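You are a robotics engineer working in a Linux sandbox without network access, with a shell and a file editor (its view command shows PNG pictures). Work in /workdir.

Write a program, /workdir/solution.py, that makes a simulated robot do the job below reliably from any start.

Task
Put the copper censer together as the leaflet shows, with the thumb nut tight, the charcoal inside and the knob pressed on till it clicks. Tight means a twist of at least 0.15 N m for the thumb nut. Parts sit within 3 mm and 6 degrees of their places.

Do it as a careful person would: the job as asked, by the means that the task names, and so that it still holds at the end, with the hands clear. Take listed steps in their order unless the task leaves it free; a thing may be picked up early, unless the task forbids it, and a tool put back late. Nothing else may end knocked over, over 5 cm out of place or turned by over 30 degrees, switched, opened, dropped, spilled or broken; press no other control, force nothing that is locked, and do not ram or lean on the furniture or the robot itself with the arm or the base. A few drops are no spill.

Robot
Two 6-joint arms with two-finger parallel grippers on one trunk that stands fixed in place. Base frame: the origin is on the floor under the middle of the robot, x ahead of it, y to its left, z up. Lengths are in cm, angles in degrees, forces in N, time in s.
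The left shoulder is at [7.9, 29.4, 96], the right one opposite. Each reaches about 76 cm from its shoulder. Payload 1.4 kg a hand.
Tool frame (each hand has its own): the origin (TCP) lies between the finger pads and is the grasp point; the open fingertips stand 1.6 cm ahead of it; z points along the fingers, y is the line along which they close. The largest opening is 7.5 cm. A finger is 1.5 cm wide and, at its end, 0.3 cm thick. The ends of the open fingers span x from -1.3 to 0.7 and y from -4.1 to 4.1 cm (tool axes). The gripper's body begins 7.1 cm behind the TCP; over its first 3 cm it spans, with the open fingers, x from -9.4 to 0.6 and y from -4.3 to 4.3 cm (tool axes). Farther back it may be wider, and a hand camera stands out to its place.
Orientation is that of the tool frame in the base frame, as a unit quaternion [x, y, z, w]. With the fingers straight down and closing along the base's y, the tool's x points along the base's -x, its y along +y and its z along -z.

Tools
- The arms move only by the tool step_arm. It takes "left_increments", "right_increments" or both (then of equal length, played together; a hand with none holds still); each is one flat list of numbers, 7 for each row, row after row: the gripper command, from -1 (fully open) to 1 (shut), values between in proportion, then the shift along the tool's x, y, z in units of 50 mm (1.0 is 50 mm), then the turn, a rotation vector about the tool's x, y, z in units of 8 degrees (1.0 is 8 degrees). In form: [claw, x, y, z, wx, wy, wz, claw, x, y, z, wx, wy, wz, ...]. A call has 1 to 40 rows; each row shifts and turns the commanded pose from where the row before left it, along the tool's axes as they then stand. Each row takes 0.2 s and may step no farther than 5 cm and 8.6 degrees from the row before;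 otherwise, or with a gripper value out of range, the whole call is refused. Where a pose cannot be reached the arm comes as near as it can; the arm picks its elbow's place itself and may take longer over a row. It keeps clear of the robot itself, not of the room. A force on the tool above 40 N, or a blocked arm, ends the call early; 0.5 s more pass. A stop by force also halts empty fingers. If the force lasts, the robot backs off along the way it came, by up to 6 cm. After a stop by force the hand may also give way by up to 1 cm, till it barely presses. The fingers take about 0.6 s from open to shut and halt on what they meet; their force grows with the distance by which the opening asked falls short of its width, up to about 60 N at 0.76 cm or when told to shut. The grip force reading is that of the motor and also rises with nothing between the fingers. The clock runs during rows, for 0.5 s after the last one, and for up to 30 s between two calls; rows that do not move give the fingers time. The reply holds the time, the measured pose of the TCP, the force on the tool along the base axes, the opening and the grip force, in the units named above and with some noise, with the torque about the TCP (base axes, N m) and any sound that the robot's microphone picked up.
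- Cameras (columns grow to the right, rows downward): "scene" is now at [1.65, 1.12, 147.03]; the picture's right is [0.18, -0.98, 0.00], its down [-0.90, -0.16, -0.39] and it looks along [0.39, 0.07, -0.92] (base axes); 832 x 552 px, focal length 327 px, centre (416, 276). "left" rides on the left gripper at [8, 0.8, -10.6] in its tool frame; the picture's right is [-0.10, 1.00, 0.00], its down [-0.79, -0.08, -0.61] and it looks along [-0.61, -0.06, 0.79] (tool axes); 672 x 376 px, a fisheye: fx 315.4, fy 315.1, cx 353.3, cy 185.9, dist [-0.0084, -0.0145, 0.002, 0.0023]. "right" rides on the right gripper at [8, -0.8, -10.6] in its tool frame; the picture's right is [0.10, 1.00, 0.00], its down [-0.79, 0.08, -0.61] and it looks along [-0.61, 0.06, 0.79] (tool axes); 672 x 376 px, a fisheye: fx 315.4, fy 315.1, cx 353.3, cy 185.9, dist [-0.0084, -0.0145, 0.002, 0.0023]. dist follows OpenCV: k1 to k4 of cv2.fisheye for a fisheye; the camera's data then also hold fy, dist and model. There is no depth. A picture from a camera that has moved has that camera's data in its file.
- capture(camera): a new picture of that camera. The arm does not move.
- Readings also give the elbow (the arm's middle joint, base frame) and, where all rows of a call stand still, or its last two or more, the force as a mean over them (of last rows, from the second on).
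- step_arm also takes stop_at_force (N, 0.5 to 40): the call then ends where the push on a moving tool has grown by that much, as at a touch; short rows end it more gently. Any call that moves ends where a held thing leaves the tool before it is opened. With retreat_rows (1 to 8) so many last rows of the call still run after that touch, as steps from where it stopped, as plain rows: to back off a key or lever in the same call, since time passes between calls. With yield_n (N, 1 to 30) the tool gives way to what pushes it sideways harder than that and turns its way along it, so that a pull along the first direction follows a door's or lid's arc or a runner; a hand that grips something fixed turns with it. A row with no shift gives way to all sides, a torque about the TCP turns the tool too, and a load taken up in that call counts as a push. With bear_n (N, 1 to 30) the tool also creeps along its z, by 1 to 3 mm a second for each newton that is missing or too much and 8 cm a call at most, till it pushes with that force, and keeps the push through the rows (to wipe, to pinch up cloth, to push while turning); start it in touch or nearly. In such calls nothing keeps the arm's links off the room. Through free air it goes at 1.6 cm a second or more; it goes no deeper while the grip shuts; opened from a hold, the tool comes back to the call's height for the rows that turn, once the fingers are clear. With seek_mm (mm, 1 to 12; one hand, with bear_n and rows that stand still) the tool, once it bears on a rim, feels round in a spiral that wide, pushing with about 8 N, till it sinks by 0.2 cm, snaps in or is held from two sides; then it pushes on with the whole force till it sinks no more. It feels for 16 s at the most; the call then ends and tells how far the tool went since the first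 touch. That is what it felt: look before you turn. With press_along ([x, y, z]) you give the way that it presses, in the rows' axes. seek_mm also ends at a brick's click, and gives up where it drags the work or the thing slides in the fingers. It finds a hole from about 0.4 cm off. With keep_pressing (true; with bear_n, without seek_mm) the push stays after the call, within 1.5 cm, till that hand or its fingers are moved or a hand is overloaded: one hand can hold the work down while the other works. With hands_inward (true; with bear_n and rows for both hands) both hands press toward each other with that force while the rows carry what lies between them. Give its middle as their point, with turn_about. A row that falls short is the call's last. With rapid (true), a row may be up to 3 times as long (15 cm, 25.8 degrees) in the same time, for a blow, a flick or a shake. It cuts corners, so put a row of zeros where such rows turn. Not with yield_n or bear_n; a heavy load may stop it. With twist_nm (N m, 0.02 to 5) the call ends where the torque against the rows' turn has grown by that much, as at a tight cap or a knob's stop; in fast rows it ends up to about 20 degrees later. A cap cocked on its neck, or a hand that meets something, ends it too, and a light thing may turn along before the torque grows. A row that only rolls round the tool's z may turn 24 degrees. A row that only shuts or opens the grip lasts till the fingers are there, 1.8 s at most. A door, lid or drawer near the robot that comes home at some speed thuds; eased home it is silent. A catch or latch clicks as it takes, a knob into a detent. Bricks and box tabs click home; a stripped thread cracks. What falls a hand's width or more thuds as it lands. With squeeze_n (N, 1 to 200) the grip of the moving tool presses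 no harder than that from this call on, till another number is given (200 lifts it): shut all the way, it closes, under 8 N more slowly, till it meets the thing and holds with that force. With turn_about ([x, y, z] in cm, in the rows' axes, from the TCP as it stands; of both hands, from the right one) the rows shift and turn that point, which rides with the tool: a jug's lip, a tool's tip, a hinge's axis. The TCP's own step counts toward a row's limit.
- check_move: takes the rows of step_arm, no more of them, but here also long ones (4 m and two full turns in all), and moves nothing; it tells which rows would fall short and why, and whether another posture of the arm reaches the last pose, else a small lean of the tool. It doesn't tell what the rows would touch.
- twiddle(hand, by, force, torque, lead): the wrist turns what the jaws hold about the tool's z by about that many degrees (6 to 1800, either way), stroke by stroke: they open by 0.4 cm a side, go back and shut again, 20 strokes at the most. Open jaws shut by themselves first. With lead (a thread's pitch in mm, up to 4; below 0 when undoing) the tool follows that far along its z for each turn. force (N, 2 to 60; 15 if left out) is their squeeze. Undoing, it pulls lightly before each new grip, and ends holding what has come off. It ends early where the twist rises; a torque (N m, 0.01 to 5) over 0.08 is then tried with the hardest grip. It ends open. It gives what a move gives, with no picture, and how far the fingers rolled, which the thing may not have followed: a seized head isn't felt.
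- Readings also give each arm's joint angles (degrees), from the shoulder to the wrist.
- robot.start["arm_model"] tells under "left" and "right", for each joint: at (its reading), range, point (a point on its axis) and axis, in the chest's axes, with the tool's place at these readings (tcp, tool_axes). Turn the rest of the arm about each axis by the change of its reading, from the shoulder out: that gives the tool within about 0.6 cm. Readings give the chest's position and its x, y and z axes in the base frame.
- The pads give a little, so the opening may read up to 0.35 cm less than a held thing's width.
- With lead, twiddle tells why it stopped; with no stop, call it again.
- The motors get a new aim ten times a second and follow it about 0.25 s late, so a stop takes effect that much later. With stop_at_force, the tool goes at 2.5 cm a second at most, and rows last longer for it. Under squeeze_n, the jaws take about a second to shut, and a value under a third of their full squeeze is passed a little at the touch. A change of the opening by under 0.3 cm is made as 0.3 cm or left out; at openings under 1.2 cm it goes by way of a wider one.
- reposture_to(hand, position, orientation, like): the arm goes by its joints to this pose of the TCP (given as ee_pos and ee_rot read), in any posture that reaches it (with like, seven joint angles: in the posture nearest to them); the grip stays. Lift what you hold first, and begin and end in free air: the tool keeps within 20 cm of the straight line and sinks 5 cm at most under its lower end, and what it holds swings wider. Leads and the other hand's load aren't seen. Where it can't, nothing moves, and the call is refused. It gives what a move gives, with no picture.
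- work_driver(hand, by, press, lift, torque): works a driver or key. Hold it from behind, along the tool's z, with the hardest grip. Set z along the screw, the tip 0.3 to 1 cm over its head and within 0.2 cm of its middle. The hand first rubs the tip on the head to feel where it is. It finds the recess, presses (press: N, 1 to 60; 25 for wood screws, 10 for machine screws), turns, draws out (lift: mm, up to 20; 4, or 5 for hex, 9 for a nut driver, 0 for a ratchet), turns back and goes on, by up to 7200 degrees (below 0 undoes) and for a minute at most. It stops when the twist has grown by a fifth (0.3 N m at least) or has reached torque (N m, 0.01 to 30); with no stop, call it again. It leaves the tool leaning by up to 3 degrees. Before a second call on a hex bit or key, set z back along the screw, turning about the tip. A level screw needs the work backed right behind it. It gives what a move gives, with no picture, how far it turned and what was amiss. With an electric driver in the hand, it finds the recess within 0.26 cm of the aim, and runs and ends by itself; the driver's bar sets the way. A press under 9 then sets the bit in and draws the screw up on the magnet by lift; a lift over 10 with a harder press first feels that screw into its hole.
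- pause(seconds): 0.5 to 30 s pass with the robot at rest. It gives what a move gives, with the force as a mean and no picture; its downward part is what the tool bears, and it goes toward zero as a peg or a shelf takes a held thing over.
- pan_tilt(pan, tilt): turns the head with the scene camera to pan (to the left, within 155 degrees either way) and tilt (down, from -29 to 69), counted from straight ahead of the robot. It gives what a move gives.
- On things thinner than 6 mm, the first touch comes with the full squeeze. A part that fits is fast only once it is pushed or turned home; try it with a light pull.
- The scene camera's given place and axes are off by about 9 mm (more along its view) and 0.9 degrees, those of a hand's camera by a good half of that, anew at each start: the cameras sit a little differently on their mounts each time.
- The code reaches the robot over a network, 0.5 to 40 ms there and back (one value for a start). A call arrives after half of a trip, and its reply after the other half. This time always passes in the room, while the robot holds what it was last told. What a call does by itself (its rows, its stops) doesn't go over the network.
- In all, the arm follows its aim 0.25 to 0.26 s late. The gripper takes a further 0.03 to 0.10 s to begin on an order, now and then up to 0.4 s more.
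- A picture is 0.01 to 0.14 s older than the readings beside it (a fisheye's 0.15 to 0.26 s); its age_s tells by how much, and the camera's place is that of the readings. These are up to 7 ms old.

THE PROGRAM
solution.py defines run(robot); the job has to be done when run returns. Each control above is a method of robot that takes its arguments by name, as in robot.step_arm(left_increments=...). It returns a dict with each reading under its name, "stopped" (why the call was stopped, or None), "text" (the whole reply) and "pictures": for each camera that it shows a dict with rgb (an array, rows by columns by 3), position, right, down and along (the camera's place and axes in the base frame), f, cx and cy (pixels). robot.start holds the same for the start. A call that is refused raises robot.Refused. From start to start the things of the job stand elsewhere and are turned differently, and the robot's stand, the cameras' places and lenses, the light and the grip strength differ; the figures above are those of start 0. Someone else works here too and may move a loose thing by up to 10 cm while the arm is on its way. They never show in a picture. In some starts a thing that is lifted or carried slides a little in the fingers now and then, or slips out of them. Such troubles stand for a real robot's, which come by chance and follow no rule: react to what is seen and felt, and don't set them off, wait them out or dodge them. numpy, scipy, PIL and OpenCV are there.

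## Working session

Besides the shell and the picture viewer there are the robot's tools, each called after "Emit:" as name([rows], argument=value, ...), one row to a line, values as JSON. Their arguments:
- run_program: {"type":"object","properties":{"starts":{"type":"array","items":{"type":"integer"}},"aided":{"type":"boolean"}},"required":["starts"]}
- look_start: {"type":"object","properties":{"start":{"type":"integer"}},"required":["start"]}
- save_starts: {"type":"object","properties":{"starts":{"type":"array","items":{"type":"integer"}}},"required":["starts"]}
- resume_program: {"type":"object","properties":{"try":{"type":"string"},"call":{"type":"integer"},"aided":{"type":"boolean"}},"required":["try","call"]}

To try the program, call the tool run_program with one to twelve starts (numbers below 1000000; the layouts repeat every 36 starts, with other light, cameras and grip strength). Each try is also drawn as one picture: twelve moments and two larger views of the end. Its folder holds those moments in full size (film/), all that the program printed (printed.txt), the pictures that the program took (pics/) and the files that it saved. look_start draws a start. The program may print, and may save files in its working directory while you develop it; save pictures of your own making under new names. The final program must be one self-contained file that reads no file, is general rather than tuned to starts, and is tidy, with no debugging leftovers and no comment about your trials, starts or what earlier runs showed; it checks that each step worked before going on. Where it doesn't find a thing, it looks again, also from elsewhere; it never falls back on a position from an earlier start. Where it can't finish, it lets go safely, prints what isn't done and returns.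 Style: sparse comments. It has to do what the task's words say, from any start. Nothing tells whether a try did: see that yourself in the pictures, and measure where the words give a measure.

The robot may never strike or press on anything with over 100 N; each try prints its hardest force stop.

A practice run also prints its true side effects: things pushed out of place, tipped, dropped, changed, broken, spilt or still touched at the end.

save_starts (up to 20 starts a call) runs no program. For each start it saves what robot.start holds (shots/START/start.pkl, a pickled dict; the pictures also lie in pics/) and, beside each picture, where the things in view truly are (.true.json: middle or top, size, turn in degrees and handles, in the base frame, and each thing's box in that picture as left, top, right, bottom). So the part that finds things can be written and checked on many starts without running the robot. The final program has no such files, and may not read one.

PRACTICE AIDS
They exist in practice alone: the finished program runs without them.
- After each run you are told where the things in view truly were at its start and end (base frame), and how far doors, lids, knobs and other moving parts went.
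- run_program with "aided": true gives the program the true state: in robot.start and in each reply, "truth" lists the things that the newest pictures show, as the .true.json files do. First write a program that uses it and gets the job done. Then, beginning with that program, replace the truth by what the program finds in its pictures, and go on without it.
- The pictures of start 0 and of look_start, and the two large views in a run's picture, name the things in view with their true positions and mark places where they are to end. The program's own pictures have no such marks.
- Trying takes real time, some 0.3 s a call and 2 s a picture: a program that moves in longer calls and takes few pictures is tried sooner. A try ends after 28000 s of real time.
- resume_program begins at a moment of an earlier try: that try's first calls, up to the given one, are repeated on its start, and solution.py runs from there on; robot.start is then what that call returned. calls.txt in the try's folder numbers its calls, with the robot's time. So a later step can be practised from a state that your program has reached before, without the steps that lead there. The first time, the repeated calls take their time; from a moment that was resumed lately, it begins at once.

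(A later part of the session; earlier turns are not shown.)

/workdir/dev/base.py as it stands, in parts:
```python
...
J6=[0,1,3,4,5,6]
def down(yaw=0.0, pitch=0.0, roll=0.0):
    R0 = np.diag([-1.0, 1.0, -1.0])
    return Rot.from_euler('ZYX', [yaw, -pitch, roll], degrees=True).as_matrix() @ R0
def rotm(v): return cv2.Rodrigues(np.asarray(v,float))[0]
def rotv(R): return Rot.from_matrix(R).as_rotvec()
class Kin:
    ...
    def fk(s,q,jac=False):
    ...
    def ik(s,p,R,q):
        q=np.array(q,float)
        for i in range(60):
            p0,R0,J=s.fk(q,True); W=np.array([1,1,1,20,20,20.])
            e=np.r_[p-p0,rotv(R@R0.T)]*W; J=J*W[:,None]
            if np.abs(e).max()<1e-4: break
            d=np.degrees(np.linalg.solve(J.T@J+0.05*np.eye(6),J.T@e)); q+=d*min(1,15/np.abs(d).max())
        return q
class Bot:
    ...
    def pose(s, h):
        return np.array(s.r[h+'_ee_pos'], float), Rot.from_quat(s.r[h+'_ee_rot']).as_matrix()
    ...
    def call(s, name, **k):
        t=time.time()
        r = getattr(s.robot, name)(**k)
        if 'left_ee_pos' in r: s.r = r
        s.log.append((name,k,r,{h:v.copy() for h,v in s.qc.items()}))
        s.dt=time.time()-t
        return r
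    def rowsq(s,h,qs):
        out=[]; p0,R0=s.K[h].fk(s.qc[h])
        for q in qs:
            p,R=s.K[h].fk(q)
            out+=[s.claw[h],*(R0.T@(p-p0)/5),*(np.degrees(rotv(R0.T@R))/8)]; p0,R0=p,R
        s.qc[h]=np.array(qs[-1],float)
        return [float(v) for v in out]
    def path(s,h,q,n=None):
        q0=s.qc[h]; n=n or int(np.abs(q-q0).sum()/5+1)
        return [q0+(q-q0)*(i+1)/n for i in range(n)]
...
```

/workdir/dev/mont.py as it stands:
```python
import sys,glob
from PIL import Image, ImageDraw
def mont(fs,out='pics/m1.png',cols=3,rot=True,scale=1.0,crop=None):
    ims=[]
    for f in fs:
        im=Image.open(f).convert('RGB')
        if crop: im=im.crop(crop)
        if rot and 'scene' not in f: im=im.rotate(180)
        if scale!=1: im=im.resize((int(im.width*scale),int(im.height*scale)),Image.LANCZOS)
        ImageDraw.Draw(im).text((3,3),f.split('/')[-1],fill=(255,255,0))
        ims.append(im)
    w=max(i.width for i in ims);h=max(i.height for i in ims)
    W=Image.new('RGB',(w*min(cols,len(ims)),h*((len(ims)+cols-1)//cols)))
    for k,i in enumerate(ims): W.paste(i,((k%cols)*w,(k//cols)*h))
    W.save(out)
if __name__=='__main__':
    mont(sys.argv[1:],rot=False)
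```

View /workdir/pics/m1.png

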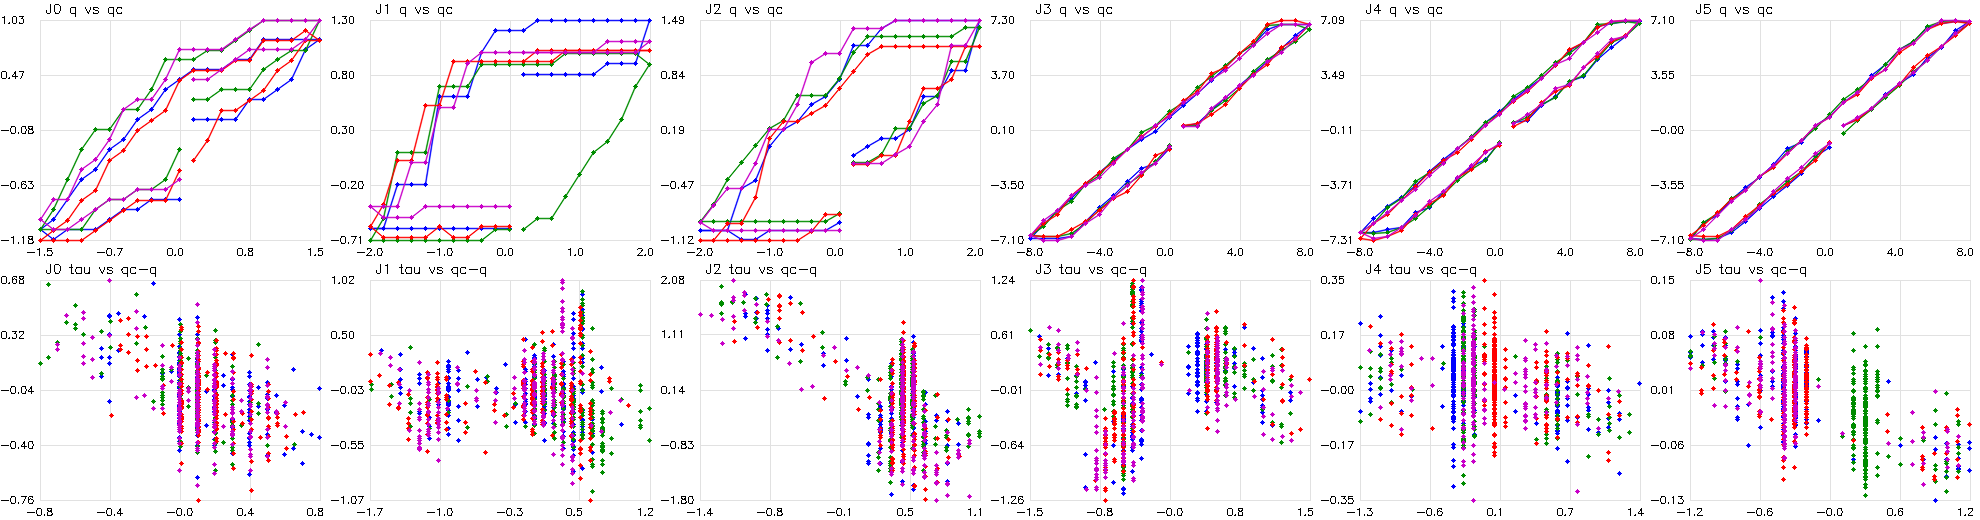

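```bash
cd /workdir; cat >> dev/base.py <<'E'
def qfine(K,r,h):
    q=np.array(r[h+'_joint angles'])[J6]; q0=q.copy()
    p,R,J=K.fk(q,True)
    Rm=Rot.from_quat(r[h+'_ee_rot']).as_matrix()
    d=np.radians(q-K.q0); Q0=rotm(K.ax[0]*d[0]); Q1=rotm(K.ax[1]*d[1])
    e=K.pt[0]+Q0@(K.pt[1]+Q1@(K.pt[2]-K.pt[1])-K.pt[0]); sh=K.pt[0]+Q0@(K.pt[1]-K.pt[0])
    Je=np.zeros((3,6)); Je[:,0]=np.cross(K.ax[0],e-K.pt[0]); Je[:,1]=np.cross(Q0@K.ax[1],e-sh)
    A=np.vstack([J[:3]/0.01,J[3:]/0.0007,Je/0.012,np.eye(6)/0.0005])
    b=np.r_[(r[h+'_ee_pos']-p)/0.01,rotv(Rm@R.T)/0.0007,(r[h+'_elbow']-e)/0.012,np.zeros(6)]
    return q+np.degrees(np.linalg.lstsq(A,b,rcond=None)[0])
E
cat > /tmp/a.py <<'E'
import sys; sys.path.insert(0,'dev')
from base import *; from plot import *
for run,st in (('005_start0',0),('005_start1',1)):
    log=pickle.load(open(f'runs/{run}/log.pkl','rb')); s0=pickle.load(open(f'shots/{st}/start.pkl','rb'))
    L=[l for l in log if l[0]=='step_arm']
    for h in ('left',):
        K=Kin(s0['arm_model'][h])
        qc=np.array([l[3][h] for l in L]); q=np.array([qfine(K,l[2],h) for l in L])
        tau=np.array([K.fk(a,True)[2].T@np.r_[np.array(l[2][h+'_wrist_force'])/100,l[2][h+'_ft_torque']] for a,l in zip(q,L)])
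        X=np.c_[np.radians(qc-q),np.ones(len(q))]
        M=np.linalg.lstsq(X,tau,rcond=None)[0]; print(M.T, (tau-X@M).std(0))
        print((qc-q)[40:80,1]);print((qc-q)[80:120,2]);print((qc-q)[120:160,3])
E
python3 /tmp/a.py
cat dev/base.py > solution.py; cat >> solution.py <<'E'

def run(robot):
    b = Bot(robot)
    for h,sg in (('left',1),('right',-1)):
        q=b.K[h].ik(np.array([36,sg*14,94.]),down(-sg*30,20),b.q(h))
        p,R=b.K[h].fk(q)
        r=b.call('reposture_to',hand=h,position=p.tolist(),orientation=Rot.from_matrix(R).as_quat().tolist(),like=np.insert(q,2,0).tolist())
        b.qc[h]=q
    b.call('pause',seconds=1)
    H=list(b.qc)
    Q=lambda: {h:qfine(b.K[h],b.r,h) for h in H}
    for j,amps in enumerate([np.arange(.3,1.5,.15),np.arange(.6,2.5,.2),np.arange(.6,2.5,.2),np.arange(.6,3.1,.3),np.arange(.6,3.1,.3)]):
      for hold in (1,2):
        out={(h,s):[] for h in H for s in (1,-1)}
        for a in amps:
          for s in (1,-1):
            q0=Q(); kw={}
            for h in H:
                q=q0[h].copy(); q[j]+=s*a
                kw[h+'_increments']=b.rowsq(h,[q]*hold+[q0[h]]*2)
            b.call('step_arm',**kw); q1=Q()
            for h in H: out[h,s].append((q1[h]-q0[h])[j])
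        print('J',j,'hold',hold,amps)
        for k,v in out.items(): print('   ',k[0][0],k[1],np.array(v))
    h='left'
    for sp in (0.1,0.3):
      for d in (-1,1):
        p0,R0=b.pose(h); pc,Rc=b.K[h].fk(b.qc[h]); E=[]
        for i in range(10):
            n=int(round(.6/sp)); qs=[b.K[h].ik(pc+[0,0,d*(i*.6+(k+1)*sp)],Rc,b.qc[h]) for k in range(n)]
            b.call('step_arm',left_increments=b.rowsq(h,qs)); E.append(b.pose(h)[0]-b.K[h].fk(b.qc[h])[0])
        print('vertical',sp,d);print(np.array(E).T)
    pickle.dump(b.log, open('log.pkl','wb'))
E
```

```text
[[-25.28  -1.25   1.45   0.32   1.16  -1.02  -0.02]
 [ -9.47  -5.09 -32.9    2.2    4.93  -4.81   0.12]
 [-36.69  25.   -58.88   8.24  15.05  -9.45   0.42]
 [-25.2   26.01 -30.17   3.45  10.02  -4.9    0.29]
 [ 12.23   0.25  -0.78  -0.33  -3.68   1.86   0.01]
 [ -3.89  -0.18   0.6    0.01  -0.25  -3.77   0.  ]] [0.17 0.19 0.4  0.26 0.08 0.03]
[-0.6  -0.4  -0.2  -0.    0.19  0.39  0.55  0.74  0.94  0.68  0.47  0.28  0.09 -0.11 -0.31 -0.5  -0.7  -0.9  -1.04 -1.23 -1.43 -1.45 -1.21 -1.4  -1.59 -1.02
 -1.21 -1.41 -1.16 -1.38 -1.16 -0.96 -0.76 -0.58 -0.36 -0.16  0.02  0.21  0.43  0.6 ]
[ 0.32  0.4   0.45  0.66  0.76  0.6   0.78  0.7   0.87  0.47  0.26  0.05 -0.11 -0.33 -0.52 -0.72 -0.87 -0.84 -0.97 -0.8  -0.8  -0.89 -0.86 -0.99 -0.99 -0.8
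 -0.92 -0.58 -0.77 -0.96 -0.75 -0.54 -0.3  -0.1   0.05  0.25  0.44  0.63  0.82  0.94]
[ 0.48  1.11  1.    0.98  1.01  1.03  0.97  1.06  0.86  1.03  0.19 -0.59 -1.08 -0.89 -1.09 -0.99 -0.91 -0.88 -0.93 -0.9  -0.83 -1.12 -1.2  -1.31 -1.32 -1.41
 -1.23 -1.22 -1.12 -1.01 -0.18  0.6   1.26  1.1   1.02  1.03  0.9   0.81  1.28  1.08]
[[-25.41  -1.39   1.19  -0.63  -1.22   2.06  -0.02]
 [-12.04  -3.43 -35.06   4.83   5.28  -0.02   0.17]
 [-37.43  26.23 -63.85  13.12  14.09   3.48   0.52]
 [-25.13  26.04 -33.27   5.98   9.21   3.17   0.35]
 [ 12.73   0.32  -0.73   0.13  -1.7    0.15   0.  ]
 [ -4.24   0.38   0.59  -0.4   -0.15  -3.28   0.  ]] [0.18 0.21 0.42 0.27 0.09 0.04]
[-0.67 -0.46 -0.27 -0.11  0.01  0.21  0.41  0.58  0.77  0.97  0.74  0.54  0.36  0.16 -0.03 -0.23 -0.43 -0.63 -0.7  -0.9  -1.1  -1.29 -1.49 -1.68 -1.56 -1.75
 -1.47 -1.67 -1.43 -1.41 -1.15 -0.95 -0.76 -0.55 -0.39 -0.16  0.04  0.21  0.41  0.61]
[ 0.41  0.58  0.72  0.92  0.67  0.52  0.66  0.82  0.61  0.8   0.62  0.38  0.23 -0.   -0.21 -0.39 -0.58 -0.73 -0.7  -0.74 -0.7  -0.8  -0.9  -1.08 -1.14 -0.59
 -0.5  -0.69 -0.69 -0.88 -0.68 -0.47 -0.27 -0.08  0.12  0.32  0.5   0.66  0.64  0.82]
[ 0.39  1.08  1.28  1.4   1.17  1.05  1.19  0.92  1.19  1.   -0.11 -0.88 -1.38 -1.1  -1.1  -1.03 -1.39 -0.99 -1.19 -1.11 -1.09 -1.31 -1.23 -1.22 -1.31 -1.38
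 -1.41 -1.03 -1.22 -1.22 -0.28  0.49  0.82  1.1   1.19  1.19  1.49  1.33  0.82  1.19]
```

Emit:
run_program(starts=[1])

```text
start 1: the program ran to its end; ended at 281 s after 227 calls; force stops 0; side effects: none; picture: runs/006_start1/film.png
truly, at the start (base frame, cm): onyx censer foot middle [47.8, 1.7, 78.7], turned -133.0 degrees; turned stem middle [35.6, 10.2, 76.0], turned -147.0 degrees; brass ash dish middle [39.8, 26.3, 74.6], turned -175.0 degrees; copper bowl middle [49.9, 18.0, 76.5], turned 3.0 degrees; iron fire pan middle [39.6, -17.8, 75.6], turned 17.0 degrees; charcoal disc middle [58.7, -10.5, 74.6], turned 128.0 degrees; pierced lid middle [61.9, -27.8, 77.2], turned 167.0 degrees; thumb nut middle [48.6, -10.8, 74.7], turned 46.0 degrees; wooden knob middle [36.4, 20.2, 75.2], turned 100.0 degrees
truly, at the end (base frame, cm): onyx censer foot middle [47.8, 1.7, 78.7], turned -133.0 degrees; turned stem middle [35.6, 10.2, 76.0], turned -147.0 degrees; brass ash dish middle [39.8, 26.3, 74.6], turned -175.0 degrees; copper bowl middle [49.9, 18.0, 76.5], turned 3.0 degrees; iron fire pan middle [39.6, -17.8, 75.6], turned 17.0 degrees; charcoal disc middle [58.7, -10.5, 74.6], turned 128.0 degrees; pierced lid middle [61.9, -27.8, 77.2], turned 167.0 degrees; thumb nut middle [48.6, -10.8, 74.7], turned 46.0 degrees; wooden knob middle [36.4, 20.2, 75.2], turned 100.0 degrees; leaflet middle [74.2, 1.0, 87.3], turned -90.0 degrees
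0.01  0.01  0.15  0.54  0.26  0.12  0.38  0.85  1.36]
    r -1 [-0.   -0.   -0.    0.   -0.    0.02  0.02  0.01  0.   -0.26]
J 2 hold 2 [0.6 0.8 1.  1.2 1.4 1.6 1.8 2.  2.2 2.4]
    l 1 [-0.06 -0.   -0.04  0.    0.65  0.5   0.77  0.59  0.58  0.23]
    l -1 [-0.05 -0.23 -0.02 -0.15 -0.54 -0.36 -1.08 -1.24 -0.86 -1.31]
    r 1 [0.   0.13 0.4  0.32 0.49 0.81 0.79 1.12 1.28 0.99]
    r -1 [ 0.   -0.01 -0.   -0.01 -0.1   0.   -0.22 -0.73 -0.66 -0.85]
J 3 hold 1 [0.6 0.9 1.2 1.5 1.8 2.1 2.4 2.7 3. ]
    l 1 [-0.01  0.01  0.01  0.14  0.11  0.41  0.48  0.83  1.24]
    l -1 [ 0.    0.   -0.    0.03  0.   -0.09 -0.11 -0.42 -0.54]
    r 1 [-0.02  0.07 -0.    0.28  0.32  0.63  0.79  0.84  0.82]
    r -1 [ 0.01  0.    0.01 -0.   -0.14 -0.2  -0.51 -0.54 -0.82]
J 3 hold 2 [0.6 0.9 1.2 1.5 1.8 2.1 2.4 2.7 3. ]
    l 1 [-0.08  0.18  0.35  0.68  0.64  1.38  1.43  1.59  1.41]
    l -1 [-0.   -0.01  0.   -0.02 -0.24 -0.31 -0.58 -0.63 -0.86]
    r 1 [ 0.01 -0.    0.2   0.72  0.83  0.9   0.86  0.89  1.31]
    r -1 [ 0.   -0.   -0.29 -0.04 -0.86 -0.44 -0.87 -0.32 -0.88]
J 4 hold 1 [0.6 0.9 1.2 1.5 1.8 2.1 2.4 2.7 3. ]
    l 1 [-0.01  0.06  0.07 -0.01  0.15  0.29  0.39  0.62  0.68]
    l -1 [-0.03 -0.09 -0.01 -0.09 -0.12 -0.28 -0.43 -0.6  -0.89]
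    r 1 [-0.07  0.01  0.2   0.2   0.43  0.53  0.67  0.69  0.61]
    r -1 [ 0.    0.   -0.   -0.11 -0.15 -0.42 -0.57 -0.61 -0.6 ]
J 4 hold 2 [0.6 0.9 1.2 1.5 1.8 2.1 2.4 2.7 3. ]
    l 1 [-0.1   0.06  0.18  0.18  0.53  0.67  0.97  1.11  0.91]
    l -1 [-0.06 -0.07 -0.18 -0.39 -0.45 -0.74 -0.82 -0.71 -0.91]
    r 1 [-0.1   0.01  0.33  0.53  0.75  0.68  0.94  0.97  0.81]
    r -1 [-0.    0.   -0.23 -0.21 -0.59 -0.49 -0.76 -0.72 -0.55]
vertical 0.1 -1
[[-0.09 -0.11 -0.08 -0.   -0.    0.01  0.06  0.02  0.05 -0.  ]
 [-0.22 -0.21 -0.21 -0.3  -0.25 -0.23 -0.25 -0.2  -0.2  -0.23]
 [ 0.58  0.69  0.82  1.02  0.91  0.91  0.94  0.93  0.89  0.88]]
vertical 0.1 1
[[ 0.02 -0.28 -0.36 -0.35 -0.53 -0.51 -0.52 -0.45 -0.32 -0.39]
 [-0.2  -0.05 -0.04 -0.02  0.06  0.05  0.07  0.09  0.01 -0.01]
 [ 0.25 -0.33 -0.61 -0.78 -1.02 -1.19 -1.27 -1.32 -1.28 -1.28]]
vertical 0.3 -1
[[-0.34 -0.12 -0.14 -0.07  0.02  0.03  0.11  0.1   0.16  0.12]
 [-0.01 -0.13 -0.13 -0.15 -0.22 -0.21 -0.28 -0.29 -0.29 -0.24]
 [-0.64 -0.15  0.09  0.24  0.49  0.71  0.92  0.97  0.84  0.88]]
vertical 0.3 1
[[ 0.17 -0.02 -0.27 -0.36 -0.34 -0.43 -0.4  -0.4  -0.34 -0.38]
 [-0.25 -0.17 -0.06  0.   -0.02  0.01 -0.01  0.03 -0.05 -0.03]
 [ 0.27 -0.31 -0.65 -0.94 -1.13 -1.32 -1.25 -1.28 -1.25 -1.26]]
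```

```bash
cd /workdir; cat runs/006_start1/printed.txt | head -40
```

```text
J 0 hold 1 [0.3  0.45 0.6  0.75 0.9  1.05 1.2  1.35]
    l 1 [-0.02  0.   -0.02 -0.01 -0.01 -0.03  0.21  0.14]
    l -1 [-0.09  0.01  0.03  0.08  0.04  0.09  0.07 -0.09]
    r 1 [ 0.09 -0.01  0.06  0.04  0.06  0.01  0.04  0.1 ]
    r -1 [-0.04  0.01 -0.06 -0.04  0.02  0.06 -0.    0.  ]
J 0 hold 2 [0.3  0.45 0.6  0.75 0.9  1.05 1.2  1.35]
    l 1 [-0.02  0.05  0.04  0.15  0.14  0.21  0.48  0.39]
    l -1 [ 0.01  0.   -0.05  0.02 -0.07 -0.11 -0.27 -0.53]
    r 1 [ 0.02  0.03  0.04 -0.    0.07  0.28  0.48  0.37]
    r -1 [-0.06 -0.    0.05  0.   -0.04 -0.08 -0.18 -0.46]
J 1 hold 1 [0.6 0.8 1.  1.2 1.4 1.6 1.8 2.  2.2 2.4]
    l 1 [ 0.03  0.01  0.    0.03 -0.   -0.    0.3   0.38  0.37  0.51]
    l -1 [-0.01 -0.01 -0.02 -0.01  0.    0.    0.01 -0.02 -0.   -0.13]
    r 1 [-0.05 -0.    0.01  0.   -0.    0.01  0.01  0.07  0.25  0.42]
    r -1 [-0.   -0.   -0.01  0.    0.01 -0.   -0.01 -0.43 -0.1  -0.28]
J 1 hold 2 [0.6 0.8 1.  1.2 1.4 1.6 1.8 2.  2.2 2.4]
    l 1 [0.   0.   0.   0.02 0.05 0.8  0.64 1.16 1.33 1.31]
    l -1 [-0.01  0.02 -0.   -0.01  0.01  0.01  0.01 -0.18 -0.7  -0.37]
    r 1 [ 0.   -0.    0.   -0.    0.01  0.01  0.47  0.56  0.49  1.18]
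    r -1 [ 0.    0.    0.   -0.   -0.01 -0.43 -0.71 -0.87 -0.65 -0.95]
J 2 hold 1 [0.6 0.8 1.  1.2 1.4 1.6 1.8 2.  2.2 2.4]
    l 1 [-0.05 -0.    0.   -0.03  0.03  0.13  0.02  0.19  0.54  0.2 ]
    l -1 [-0.01 -0.   -0.01 -0.02 -0.04 -0.01 -0.2  -0.36 -0.88 -0.78]
    r 1 [-0.01  0.01  0.01  0.15  0.54  0.26  0.12  0.38  0.85  1.36]
    r -1 [-0.   -0.   -0.    0.   -0.    0.02  0.02  0.01  0.   -0.26]
J 2 hold 2 [0.6 0.8 1.  1.2 1.4 1.6 1.8 2.  2.2 2.4]
    l 1 [-0.06 -0.   -0.04  0.    0.65  0.5   0.77  0.59  0.58  0.23]
    l -1 [-0.05 -0.23 -0.02 -0.15 -0.54 -0.36 -1.08 -1.24 -0.86 -1.31]
    r 1 [0.   0.13 0.4  0.32 0.49 0.81 0.79 1.12 1.28 0.99]
    r -1 [ 0.   -0.01 -0.   -0.01 -0.1   0.   -0.22 -0.73 -0.66 -0.85]
J 3 hold 1 [0.6 0.9 1.2 1.5 1.8 2.1 2.4 2.7 3. ]
    l 1 [-0.01  0.01  0.01  0.14  0.11  0.41  0.48  0.83  1.24]
    l -1 [ 0.    0.   -0.    0.03  0.   -0.09 -0.11 -0.42 -0.54]
    r 1 [-0.02  0.07 -0.    0.28  0.32  0.63  0.79  0.84  0.82]
    r -1 [ 0.01  0.    0.01 -0.   -0.14 -0.2  -0.51 -0.54 -0.82]
J 3 hold 2 [0.6 0.9 1.2 1.5 1.8 2.1 2.4 2.7 3. ]
    l 1 [-0.08  0.18  0.35  0.68  0.64  1.38  1.43  1.59  1.41]
    l -1 [-0.   -0.01  0.   -0.02 -0.24 -0.31 -0.58 -0.63 -0.86]
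    r 1 [ 0.01 -0.    0.2   0.72  0.83  0.9   0.86  0.89  1.31]
    r -1 [ 0.   -0.   -0.29 -0.04 -0.86 -0.44 -0.87 -0.32 -0.88]
```

```bash
cd /workdir
cat > dev/motion.py <<'E'
import numpy as np
import cv2
from scipy.spatial.transform import Rotation

TABLE = 74.0
UP = np.array([0.0, 0.0, 1.0])
MOVING = [0, 1, 3, 4, 5, 6]
PLAY = np.array([0.5, 1.1, 0.8, 1.05, 1.0, 1.0])
FULL_OPEN = 7.5


def turn(v):
    return cv2.Rodrigues(np.asarray(v, float))[0]


def turn_of(R):
    return Rotation.from_matrix(R).as_rotvec()


def unit(v):
    return v / np.linalg.norm(v, axis=-1, keepdims=True)


def attitude(yaw, lean, bank=0.0):
    """Fingers down, then leaning by `lean` degrees toward the heading `yaw`."""
    R = Rotation.from_euler('ZYX', [yaw, -lean, bank], degrees=True).as_matrix()
    return R @ np.diag([-1.0, 1.0, -1.0])


class Arm:
    """One arm: its kinematics, and motion that makes up for the play that friction leaves in each joint."""

    def __init__(self, link, name):
        self.link, self.name = link, name
        model = link.state['arm_model'][name]
        chest = np.array(link.state['chest position'], float)
        self.zero = np.array(model['at'])[MOVING]
        self.limits = np.array(model['range'])[MOVING]
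        self.points = np.array(model['point'])[MOVING] + chest
        self.axes = unit(np.array(model['axis'])[MOVING])
        self.tcp = np.array(model['tcp']) + chest
        self.tool = Rotation.from_matrix(np.array(model['tool_axes']).T).as_matrix()
        self.base = self.points[0, :2]
        self.side = 1 if self.base[1] > 0 else -1
        self.claw = -1.0
        self.read()
        self.aim = self.q.copy()
        self.sag = np.zeros(6)

    def chain(self, q):
        R, t, axes, points = np.eye(3), np.zeros(3), [], []
        for a, p, d in zip(self.axes, self.points, np.radians(q - self.zero)):
            axes.append(R @ a)
            points.append(R @ p + t)
            Q = turn(a * d)
            t, R = t + R @ (p - Q @ p), R @ Q
        return R @ self.tcp + t, R @ self.tool, np.array(axes), np.array(points)

    def fk(self, q):
        return self.chain(q)[:2]

    def jacobian(self, q):
        p, R, axes, points = self.chain(q)
        return p, R, np.vstack([np.cross(axes, p - points).T, axes.T])

    def ik(self, p, R, q=None):
        """Joint angles for a pose, or None where it is out of reach."""
        q = np.array(self.seed(p) if q is None else q, float)
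        weight = np.array([1, 1, 1, 20, 20, 20.0])
        low, high = self.limits[:, 0] + 3, self.limits[:, 1] - 3
        low[2] = 28.0
        for _ in range(40):
            p0, R0, J = self.jacobian(q)
            e, J = np.r_[p - p0, turn_of(R @ R0.T)] * weight, J * weight[:, None]
            if np.abs(e).max() < 1e-3:
                return q
            d = np.degrees(np.linalg.solve(J.T @ J + 0.05 * np.eye(6), J.T @ e))
            q = np.clip(q + d * min(1, 20 / np.abs(d).max()), low, high)
        return None

    def heading(self, p):
        return np.degrees(np.arctan2(p[1] - self.base[1], p[0] - self.base[0]))

    def seed(self, p):
        return np.array([-self.side * self.heading(p), 25, 90, 55, 90, 0])

    def read(self):
        """Take the readings; the TCP's and the elbow's places refine the rounded joint angles."""
        s, n = self.link.state, self.name
        q = np.array(s[n + '_joint angles'])[MOVING]
        p, R, axes, points = self.chain(q)
        J = self.jacobian(q)[2]
        elbow = np.zeros((3, 6))
        elbow[:, :2] = np.cross(axes[:2], points[2] - points[:2]).T
        read = Rotation.from_quat(s[n + '_ee_rot']).as_matrix()
        A = np.vstack([J[:3] / 0.01, J[3:] / 7e-4, elbow / 0.015, np.eye(6) / 5e-4])
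        b = np.r_[(s[n + '_ee_pos'] - p) / 0.01, turn_of(read @ R.T) / 7e-4,
                  (s[n + '_elbow'] - points[2]) / 0.015, np.zeros(6)]
        self.q = q + np.degrees(np.linalg.lstsq(A, b, rcond=None)[0])
        self.p, self.R = self.fk(self.q)
        self.width = s[n + '_gripper_width']
        self.force = np.array(s[n + '_wrist_force'])

    def play(self, aims, **options):
        """Send a list of joint aims as rows; returns why the arm stopped early, if it did."""
        for i in range(0, len(aims), 40):
            rows, (p0, R0) = [], self.fk(self.aim)
            for q in aims[i:i + 40]:
                p, R = self.fk(q)
                rows += [self.claw, *(R0.T @ (p - p0) / 5), *(np.degrees(turn_of(R0.T @ R)) / 8)]
                p0, R0, self.aim = p, R, q
            reply = self.link.call('step_arm', **{self.name + '_increments': [float(v) for v in rows]}, **options)
            if reply['stopped']:
                self.aim = self.q + self.sag
                return reply['stopped']
        return None

    def follow(self, path, settle=1, free=True, **options):
        """Run through a joint path, leading each joint by its play in the way that it goes."""
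        start, path = self.q.copy(), np.array(path)
        lead = self.aim - start - self.sag
        anchor, aims = start.copy(), []
        for q in path:
            going = np.abs(q - anchor) > 0.06
            wanted = np.where(going, np.sign(q - anchor) * PLAY, np.clip(lead, -PLAY, PLAY))
            lead = lead + np.clip(wanted - lead, -2.5, 2.5)
            anchor = np.where(going, q, anchor)
            aims.append(q + self.sag + lead)
        aims = self.in_steps(aims)
        stopped = self.play(aims + aims[-1:] * settle, **options)
        if free and not stopped:
            late = path[-1] - (path[-4] if len(path) > 3 else start)
            driven = (np.abs(late) > 0.06) & (np.abs(self.q - start) > 0.15) & (np.sign(late) == np.sign(lead))
            self.sag += np.where(driven, 0.7 * (path[-1] - self.q), 0)
        return stopped

    def in_steps(self, aims):
        out, last = [], self.aim
        for q in aims:
            (p0, R0), (p1, R1) = self.fk(last), self.fk(q)
            n = int(max(np.linalg.norm(p1 - p0) / 4.5, np.degrees(np.linalg.norm(turn_of(R0.T @ R1))) / 8)) + 1
            out += [last + (q - last) * (k + 1) / n for k in range(n)]
            last = q
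        return out

    def line(self, p, R, step, q=None):
        """Joint path along a straight line, eased at both ends; None where part of it is out of reach."""
        q = self.q if q is None else q
        p0, R0 = self.fk(q)
        w = turn_of(R @ R0.T)
        n = int(1.4 * max(np.linalg.norm(p - p0) / step, np.degrees(np.linalg.norm(w)) / (2.0 + step))) + 1
        path = []
        for u in np.arange(1, n + 1) / n:
            u = 0.25 * u + 0.75 * u * u * (3 - 2 * u)
            q = self.ik(p0 + u * (p - p0), turn(u * w) @ R0, q)
            if q is None:
                return None
            path.append(q)
        return path

    def sweep(self, goal, step=3.0, q=None):
        """Joint path straight in the joints."""
        q = self.q if q is None else q
        n = int(1.4 * max(np.linalg.norm(self.fk(goal)[0] - self.fk(q)[0]) / step, np.abs(goal - q).max() / 5)) + 1
        u = np.arange(1, n + 1) / n
        return list(q + (0.25 * u + 0.75 * u * u * (3 - 2 * u))[:, None] * (goal - q))

    def go(self, p, R=None, step=2.0, **options):
        path = self.line(np.asarray(p, float), self.R if R is None else R, step)
        if path is None:
            raise Trouble(f'the {self.name} arm cannot reach {np.round(p, 1)}')
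        return self.follow(path, **options)

    def grip(self, width, squeeze=200, rows=2):
        self.claw = float(np.clip(1 - 2 * width / FULL_OPEN, -1, 1))
        self.play([self.aim] * rows, squeeze_n=squeeze)


class Trouble(Exception):
    pass


class Link:
    """The robot, with its newest readings."""

    def __init__(self, robot):
        self.robot, self.state, self.arms = robot, robot.start, []
        self.arms = [Arm(self, 'left'), Arm(self, 'right')]

    def call(self, control, **arguments):
        reply = getattr(self.robot, control)(**arguments)
        if 'left_ee_pos' in reply:
            self.state = reply
            for arm in self.arms:
                arm.read()
        return reply
E
cat > dev/dbg.py <<'E'

import pickle, time
np.set_printoptions(precision=2, suppress=True, linewidth=160)
LOG = []
_call = Link.call
def _logged(self, control, **k):
    r = _call(self, control, **k)
    LOG.append(dict(n=len(LOG)+1, control=control, args=k, reply={a: b for a, b in r.items() if a != 'pictures'},
                    cams={c: {a: b for a, b in p.items() if a != 'rgb'} for c, p in r.get('pictures', {}).items()},
                    arms={a.name: dict(q=a.q.copy(), aim=a.aim.copy(), p=a.p.copy(), R=a.R.copy(), w=a.width) for a in self.arms}))
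    extra = {a: b for a, b in r.items() if a not in self.robot.start and a not in ('taken', 'truth') and 'allow a turn' not in a}
    if r.get('stopped') or extra: print('  !', len(LOG), control, r.get('stopped'), extra)
    return r
Link.call = _logged
def savelog(): pickle.dump(LOG, open('log.pkl', 'wb'))
def truth(r): return {t['name'].split()[-1]: t for t in r['truth']}
E
cat > dev/x1.py <<'E'

def run(robot):
    try: run1(robot)
    finally: savelog()
def run1(robot):
    L = Link(robot); l, r = L.arms
    T = {k: np.array(t['centre']) for k, t in truth(robot.start).items()}
    def mv(a, p, yaw, lean, **k):
        p = np.array(p, float); R = attitude(a.heading(p) if yaw is None else yaw, lean)
        a.go(p, R, **k); print(a.name, p, 'err', a.p-p, np.degrees(turn_of(a.R@R.T)), 'sag', a.sag)
    def show(a, o, lo=2):
        s = a.side
        mv(a, [38, 0, 94], -s*45, 15)
        d = np.array([1, s, 0])/2**.5
        c = np.array([38, 0, 94-lo])
        for lean, dist, dz in ((53, 6, 0), (80, 5, -2.5)):
            mv(o, c-d*dist+[0, 0, dz], s*45, lean)
            L.call('capture', camera=o.name); print('pic', len(LOG))
        L.call('capture', camera=a.name)
        mv(o, c-d*16, s*45, 40)
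    mv(l, [30, 12, 98], None, 15); mv(r, [28, -12, 98], None, 30)
    mv(l, [36, 2, 96], 0, 10)
    mv(r, [36, -14, 100], 80, 53); L.call('capture', camera='right'); L.call('capture', camera='scene')
    mv(r, [36, -5, 96], 80, 53); L.call('capture', camera='right')
    mv(r, [28, -14, 98], None, 30)
    for n, z, w, sq in (('stem', 3.6, 5, 20), ('dish', 1.9, 7.5, 20), ('knob', 2.2, 5, 20), ('nut', 1.9, 5, 20), ('pan', 3.2, 7.5, 20), ('lid', 6.0, 5, 40)):
        p = np.r_[T[n][:2], TABLE+z]
        a, o = (l, r) if p[1] > 0 else (r, l)
        lean = 15 if np.linalg.norm(p[:2]-a.base) < 50 else 28
        a.grip(w); mv(a, [*p[:2], 90], None, lean); mv(a, p+[0, 0, 2], None, lean); mv(a, p, None, lean, step=.7)
        L.call('capture', camera=a.name)
        a.grip(0, sq, 6); print(n, 'width', a.width, L.state[a.name+'_gripper_force'])
        t = truth(L.call('capture', camera=a.name))[n]; print(t)
        mv(a, [*p[:2], 90], None, lean)
        show(a, o, 1)
        mv(a, [*p[:2], 90], None, lean); mv(a, p+[0, 0, 2], None, lean); mv(a, p, None, lean, step=.7)
        a.grip(w); mv(a, [*p[:2], 90], None, lean); mv(a, [28, a.side*16, 98], None, 20)
E
cat dev/motion.py dev/dbg.py dev/x1.py > solution.py
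```

```text
(no output)
```

Emit:
run_program(starts=[0], aided=true)

```text
start 0: the program ran to its end; ended at 275 s after 135 calls; force stops 0; side effects: none; picture: runs/007_start0/film.png
truly, at the start (base frame, cm): onyx censer foot middle [55.6, 14.9, 78.7], turned 86.0 degrees; turned stem middle [44.8, 19.5, 76.0], turned -1.0 degrees; brass ash dish middle [36.1, 17.7, 74.6], turned 154.0 degrees; copper bowl middle [45.1, 30.5, 76.5], turned 70.0 degrees; iron fire pan middle [39.6, -17.7, 75.6], turned 86.0 degrees; charcoal disc middle [35.7, -3.3, 74.6], turned 47.0 degrees; pierced lid middle [52.1, -9.7, 77.2], turned -58.0 degrees; thumb nut middle [40.6, -11.6, 74.7], turned -116.0 degrees; wooden knob middle [39.8, 5.0, 75.2], turned 122.0 degrees; leaflet middle [74.5, 7.3, 87.3], turned -91.0 degrees
truly, at the end (base frame, cm): onyx censer foot middle [55.6, 14.9, 78.7], turned 86.0 degrees; turned stem middle [45.0, 19.4, 76.0], turned 2.0 degrees; brass ash dish middle [40.6, 14.5, 74.6], turned 156.0 degrees; copper bowl middle [45.1, 30.5, 76.5], turned 70.0 degrees; iron fire pan middle [39.6, -17.9, 75.6], turned 86.0 degrees; charcoal disc middle [35.7, -3.3, 74.6], turned 47.0 degrees; pierced lid middle [52.4, -9.8, 77.2], turned -58.0 degrees; thumb nut middle [40.7, -11.9, 74.7], turned -116.0 degrees; wooden knob middle [39.5, 4.5, 75.2], turned 124.0 degrees
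-0.07 -0.11] [-0.4  -0.46  0.07] sag [ 0.1  -0.66  0.01 -0.06  0.22  0.42]
right [ 39.6 -17.7  79.2] err [0.09 0.28 0.29] [ 0.16 -0.47 -0.34] sag [ 0.1  -0.36  0.08 -0.08  0.08 -0.07]
right [ 39.6 -17.7  77.2] err [0.1  0.06 0.08] [ 0.15 -0.49  0.24] sag [ 0.06 -0.17 -0.11  0.27  0.1   0.06]
  ! 112 step_arm None {'left_mean force': [-2.14, 0.79, -1.66], 'right_mean force': [0.17, 1.16, 1.82]}
right [ 39.6 -17.7  90. ] err [-0.37 -0.13 -0.33] [-0.1   1.16 -0.51] sag [ 0.06 -0.42 -0.28 -0.09  0.1  -0.24]
right [ 28. -16.  98.] err [0.21 0.05 0.34] [ 0.18 -1.01  0.05] sag [-0.01 -0.13 -0.09  0.09 -0.17 -0.18]
  ! 115 step_arm None {'left_mean force': [-1.91, 0.91, -1.47], 'right_mean force': [3.41, 1.11, 2.0]}
right [52.1 -9.7 90. ] err [-0.23 -0.02  0.04] [-0.1   0.26  0.1 ] sag [-0.06  0.08 -0.3  -0.1  -0.15 -0.18]
right [52.1 -9.7 82. ] err [0.4  0.17 0.45] [ 0.21 -0.62 -0.1 ] sag [-0.06  0.07  0.36 -0.29 -0.15 -0.18]
right [52.1 -9.7 80. ] err [0.16 0.06 0.21] [ 0.28 -0.52  0.3 ] sag [-0.06  0.27  0.24  0.05 -0.   -0.18]
  ! 120 step_arm None {'left_mean force': [-1.66, 0.94, -1.17], 'right_mean force': [0.29, 1.31, 3.04]}
lid width 1.62 35.8
{'name': 'pierced lid', 'centre': [52.2, -9.9, 77.3], 'size': [9.9, 9.9, 6.5], 'yaw': -58.0, 'tilt': 0, 'foot_top_z': [74.0, 80.5]}
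right [52.1 -9.7 90. ] err [-0.84 -0.27 -2.02] [-1.45  2.9   0.19] sag [-0.06 -0.97 -0.36 -0.39 -0.08 -0.1 ]
right [38.  0. 94.] err [-0.05 -0.06 -0.56] [-0.18  0.61  0.48] sag [ 0.03 -1.27 -0.74 -0.1   0.22 -0.1 ]
left [33.76  4.24 93.  ] err [-0.05 -0.07  0.19] [-0.52  0.33  0.2 ] sag [-0.05 -0.41  0.19 -0.85  0.09 -0.21]
pic 125
left [34.46  3.54 90.5 ] err [-0.08  0.07  0.18] [-0.13  0.18  0.02] sag [-0.02  0.22  0.11 -1.42  0.14 -0.35]
pic 127
left [26.69 11.31 93.  ] err [ 0.29 -0.03 -0.26] [ 0.34 -0.54 -0.19] sag [-0.02 -0.24 -0.11 -0.63 -0.07  0.06]
right [52.1 -9.7 90. ] err [ 0.05 -0.12  1.04] [-0.09 -1.06 -0.22] sag [-0.   -0.41 -0.67 -0.38  0.22 -0.1 ]
right [52.1 -9.7 82. ] err [0.07 0.08 0.17] [-0.02 -0.41 -0.21] sag [-0.   -0.26 -0.73 -0.22  0.   -0.1 ]
right [52.1 -9.7 80. ] err [0.33 0.18 0.39] [ 0.19 -0.6   0.2 ] sag [-0.   -0.22 -0.25 -0.3   0.01  0.03]
  ! 133 step_arm None {'left_mean force': [-2.23, 0.93, -1.59], 'right_mean force': [-0.69, 0.31, 1.39]}
right [52.1 -9.7 90. ] err [-0.12  0.03 -0.73] [-0.27  0.46 -0.02] sag [-0.   -0.59 -0.7   0.15 -0.07 -0.04]
right [ 28. -16.  98.] err [0.19 0.16 0.72] [ 0.5  -1.3  -0.36] sag [-0.22 -0.11 -0.1   0.02 -0.42 -0.41]
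```

```bash
cd /workdir; grep -E "width|name|pic" runs/007_start0/printed.txt | cut -c1-170 | tr '\n' ' '; ls runs/007_start0/pics | grep png | tr '\n' ' '; python3 -c "
import sys,glob; sys.path.insert(0,'dev')
from mont import *
fs=sorted(glob.glob('runs/007_start0/pics/*.png'))[3:]
mont([f for f in fs if 'scene' not in f][:12],'pics/m1.png')
"
```

```text
stem width 2.66 17.1 {'name': 'turned stem', 'centre': [44.7, 19.2, 76.0], 'size': [2.8, 2.8, 4.0], 'yaw': 1.0, 'tilt': 2, 'foot_top_z': [74.0, 78.1]} pic 20 pic 22 dish width 0.0 0.0 {'name': 'brass ash dish', 'centre': [40.6, 14.5, 74.6], 'size': [5.8, 5.7, 1.2], 'yaw': 156.0, 'tilt': 0, 'foot_top_z': [74.0, 75.2]} pic 41 pic 43 knob width 2.34 17.9 {'name': 'wooden knob', 'centre': [39.6, 4.6, 75.3], 'size': [2.5, 2.5, 2.5], 'yaw': 124.0, 'tilt': 0, 'foot_top_z': [74.0, 76.5]} pic 62 pic 64 nut width 2.59 17.2 {'name': 'thumb nut', 'centre': [40.7, -11.9, 74.7], 'size': [2.7, 2.7, 1.4], 'yaw': -116.0, 'tilt': 0, 'foot_top_z': [74.0, 75.4]} pic 83 pic 85 pan width 4.97 16.7 {'name': 'iron fire pan', 'centre': [39.6, -17.8, 75.6], 'size': [5.0, 4.9, 3.3], 'yaw': 86.0, 'tilt': 0, 'foot_top_z': [74.0, 77.3]} pic 104 pic 106 lid width 1.62 35.8 {'name': 'pierced lid', 'centre': [52.2, -9.9, 77.3], 'size': [9.9, 9.9, 6.5], 'yaw': -58.0, 'tilt': 0, 'foot_top_z': [74.0, 80.5]} pic 125 pic 127 000_left.png 000_right.png 000_scene.png 007_right.png 008_scene.png 010_right.png 018_left.png 021_left.png 026_right.png 029_right.png 030_left.png 046_left.png 049_left.png 054_right.png 057_right.png 058_left.png 074_left.png 076_left.png 081_right.png 084_right.png 085_left.png 100_right.png 102_right.png 107_left.png 109_left.png 110_right.png 125_right.png 127_right.png 132_left.png 134_left.png 135_right.png 149_right.png 151_right.png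 156_left.png 158_left.png 159_right.png 
```

View /workdir/pics/m1.png

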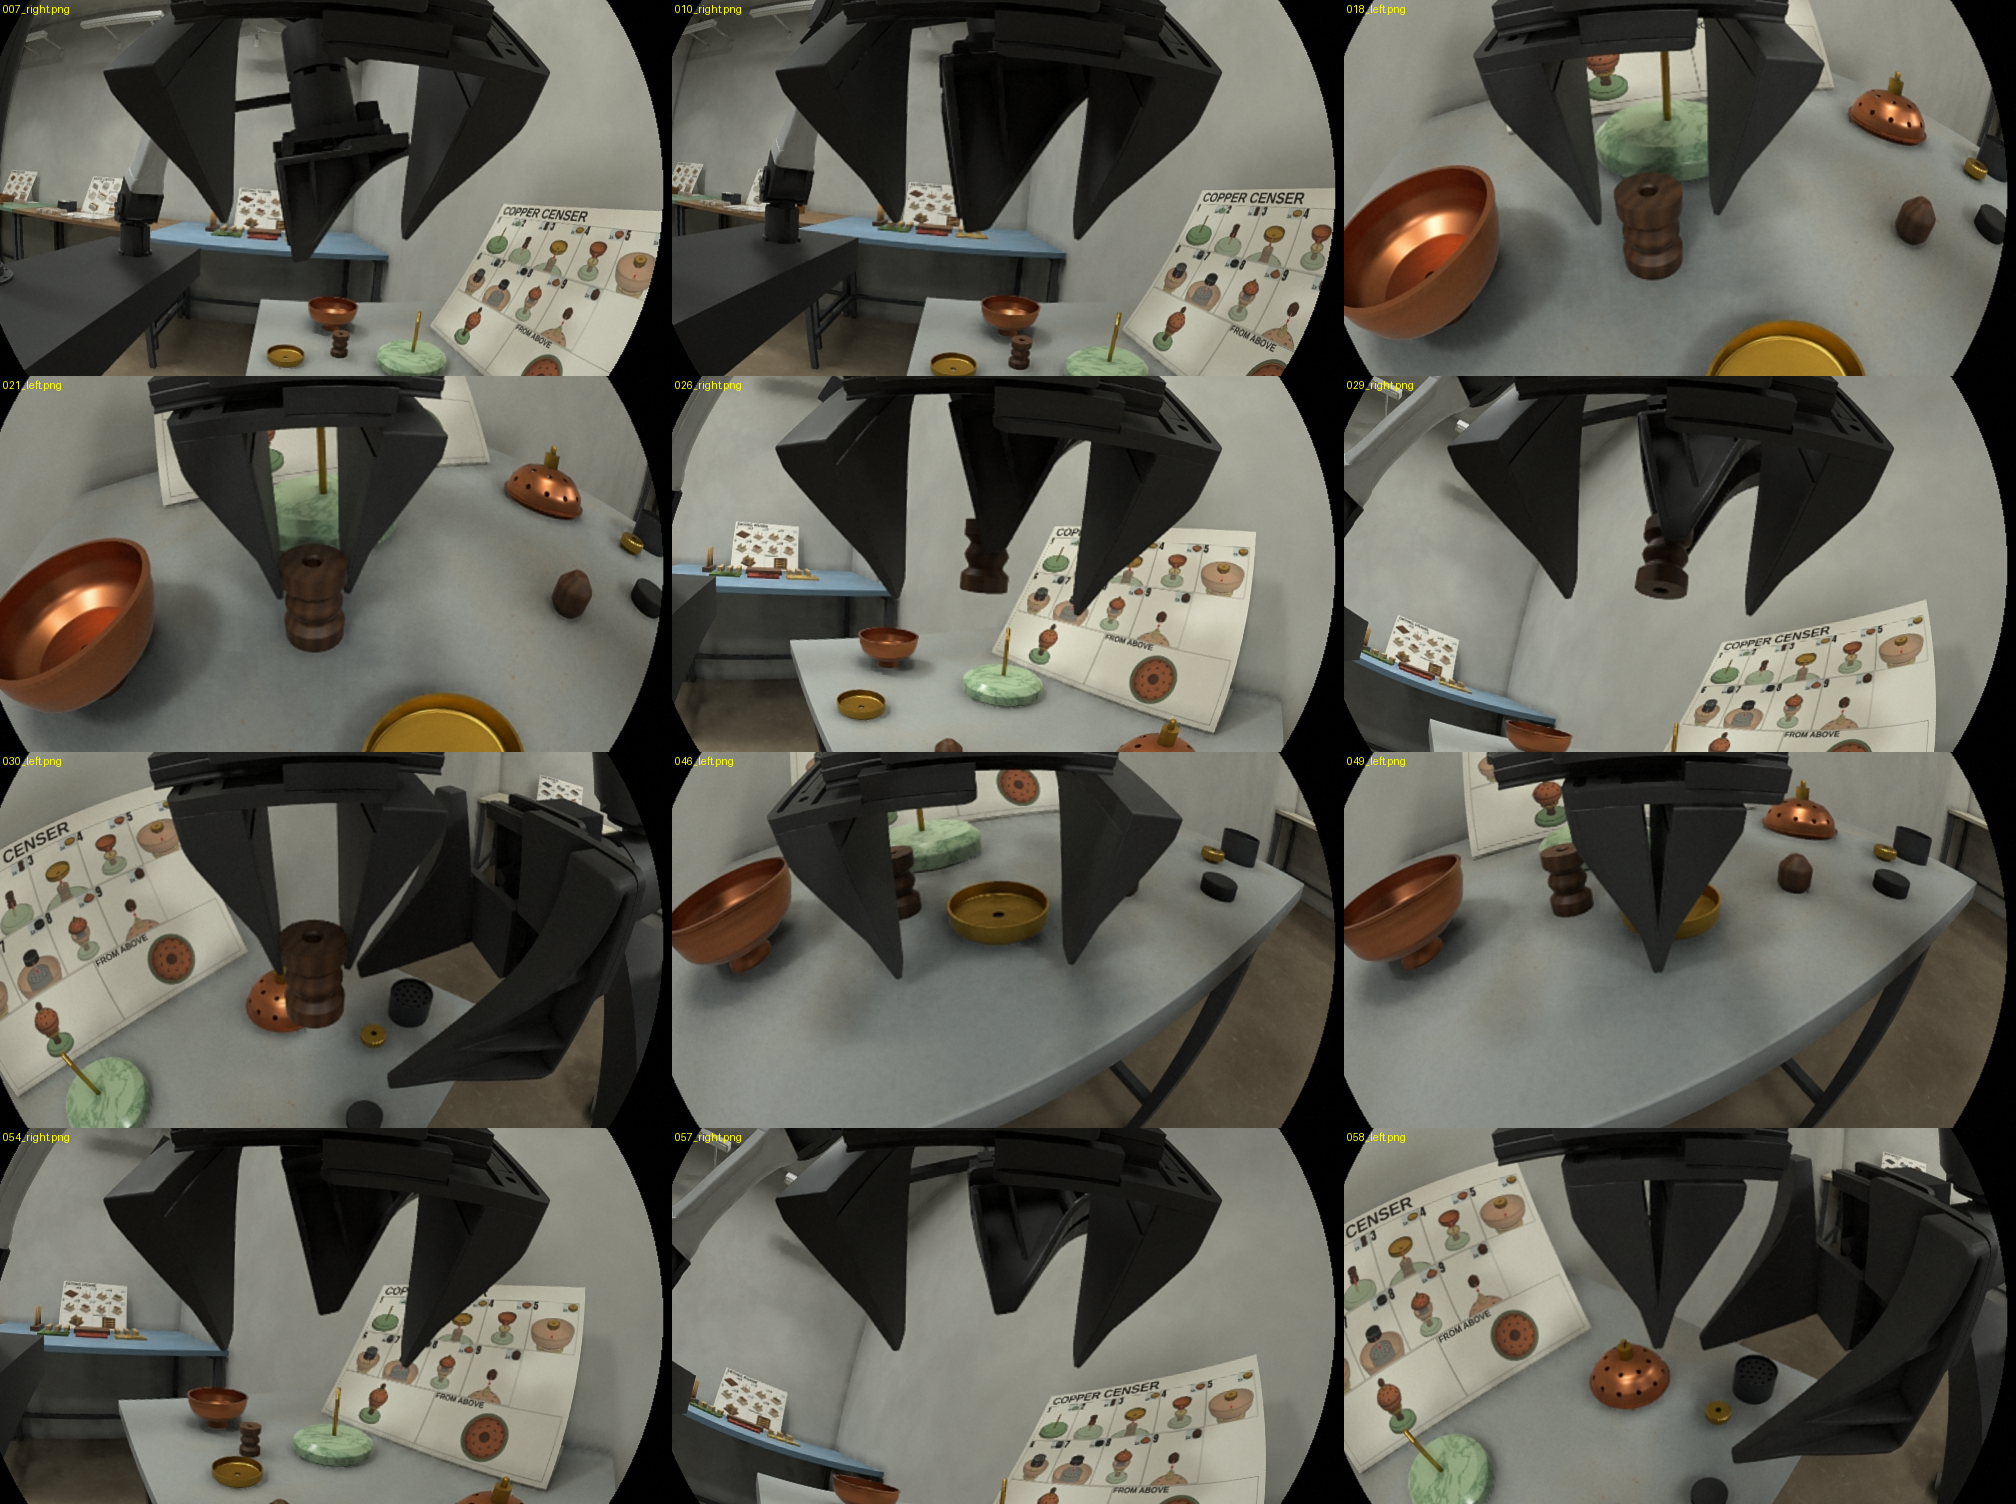

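```bash
cd /workdir; python3 -c "
import sys,glob; sys.path.insert(0,'dev')
from PIL import Image, ImageOps
import numpy as np
d='runs/007_start0/pics/'
L=[('026_right',(315,175)),('029_right',(318,180)),('021_left',(315,220)),('081_right',(315,175)),('084_right',(320,180)),('076_left',(315,210)),('107_left',(315,175)),('109_left',(315,180)),('102_right',(315,210)),('132_left',(315,190)),('134_left',(315,190)),('127_right',(315,215))]
W=Image.new('RGB',(6*330,2*440))
for k,(n,(x,y)) in enumerate(L):
    im=Image.open(d+n+'.png').convert('RGB').rotate(180); s=75 if k>8 else 55
    im=im.crop((x-s,int(y-s*4/3),x+s,int(y+s*4/3))).resize((330,440),Image.BICUBIC)
    W.paste(Image.fromarray((255*(np.array(im)/255)**.6).astype('uint8')),((k%6)*330,(k//6)*440))
W.save('pics/m1.png')
from mont import *
mont([d+n+'.png' for n in ('156_left','158_left','159_right')],'pics/m2.png',crop=(170,0,530,300),scale=1.8)
"
```

```text
(no output)
```

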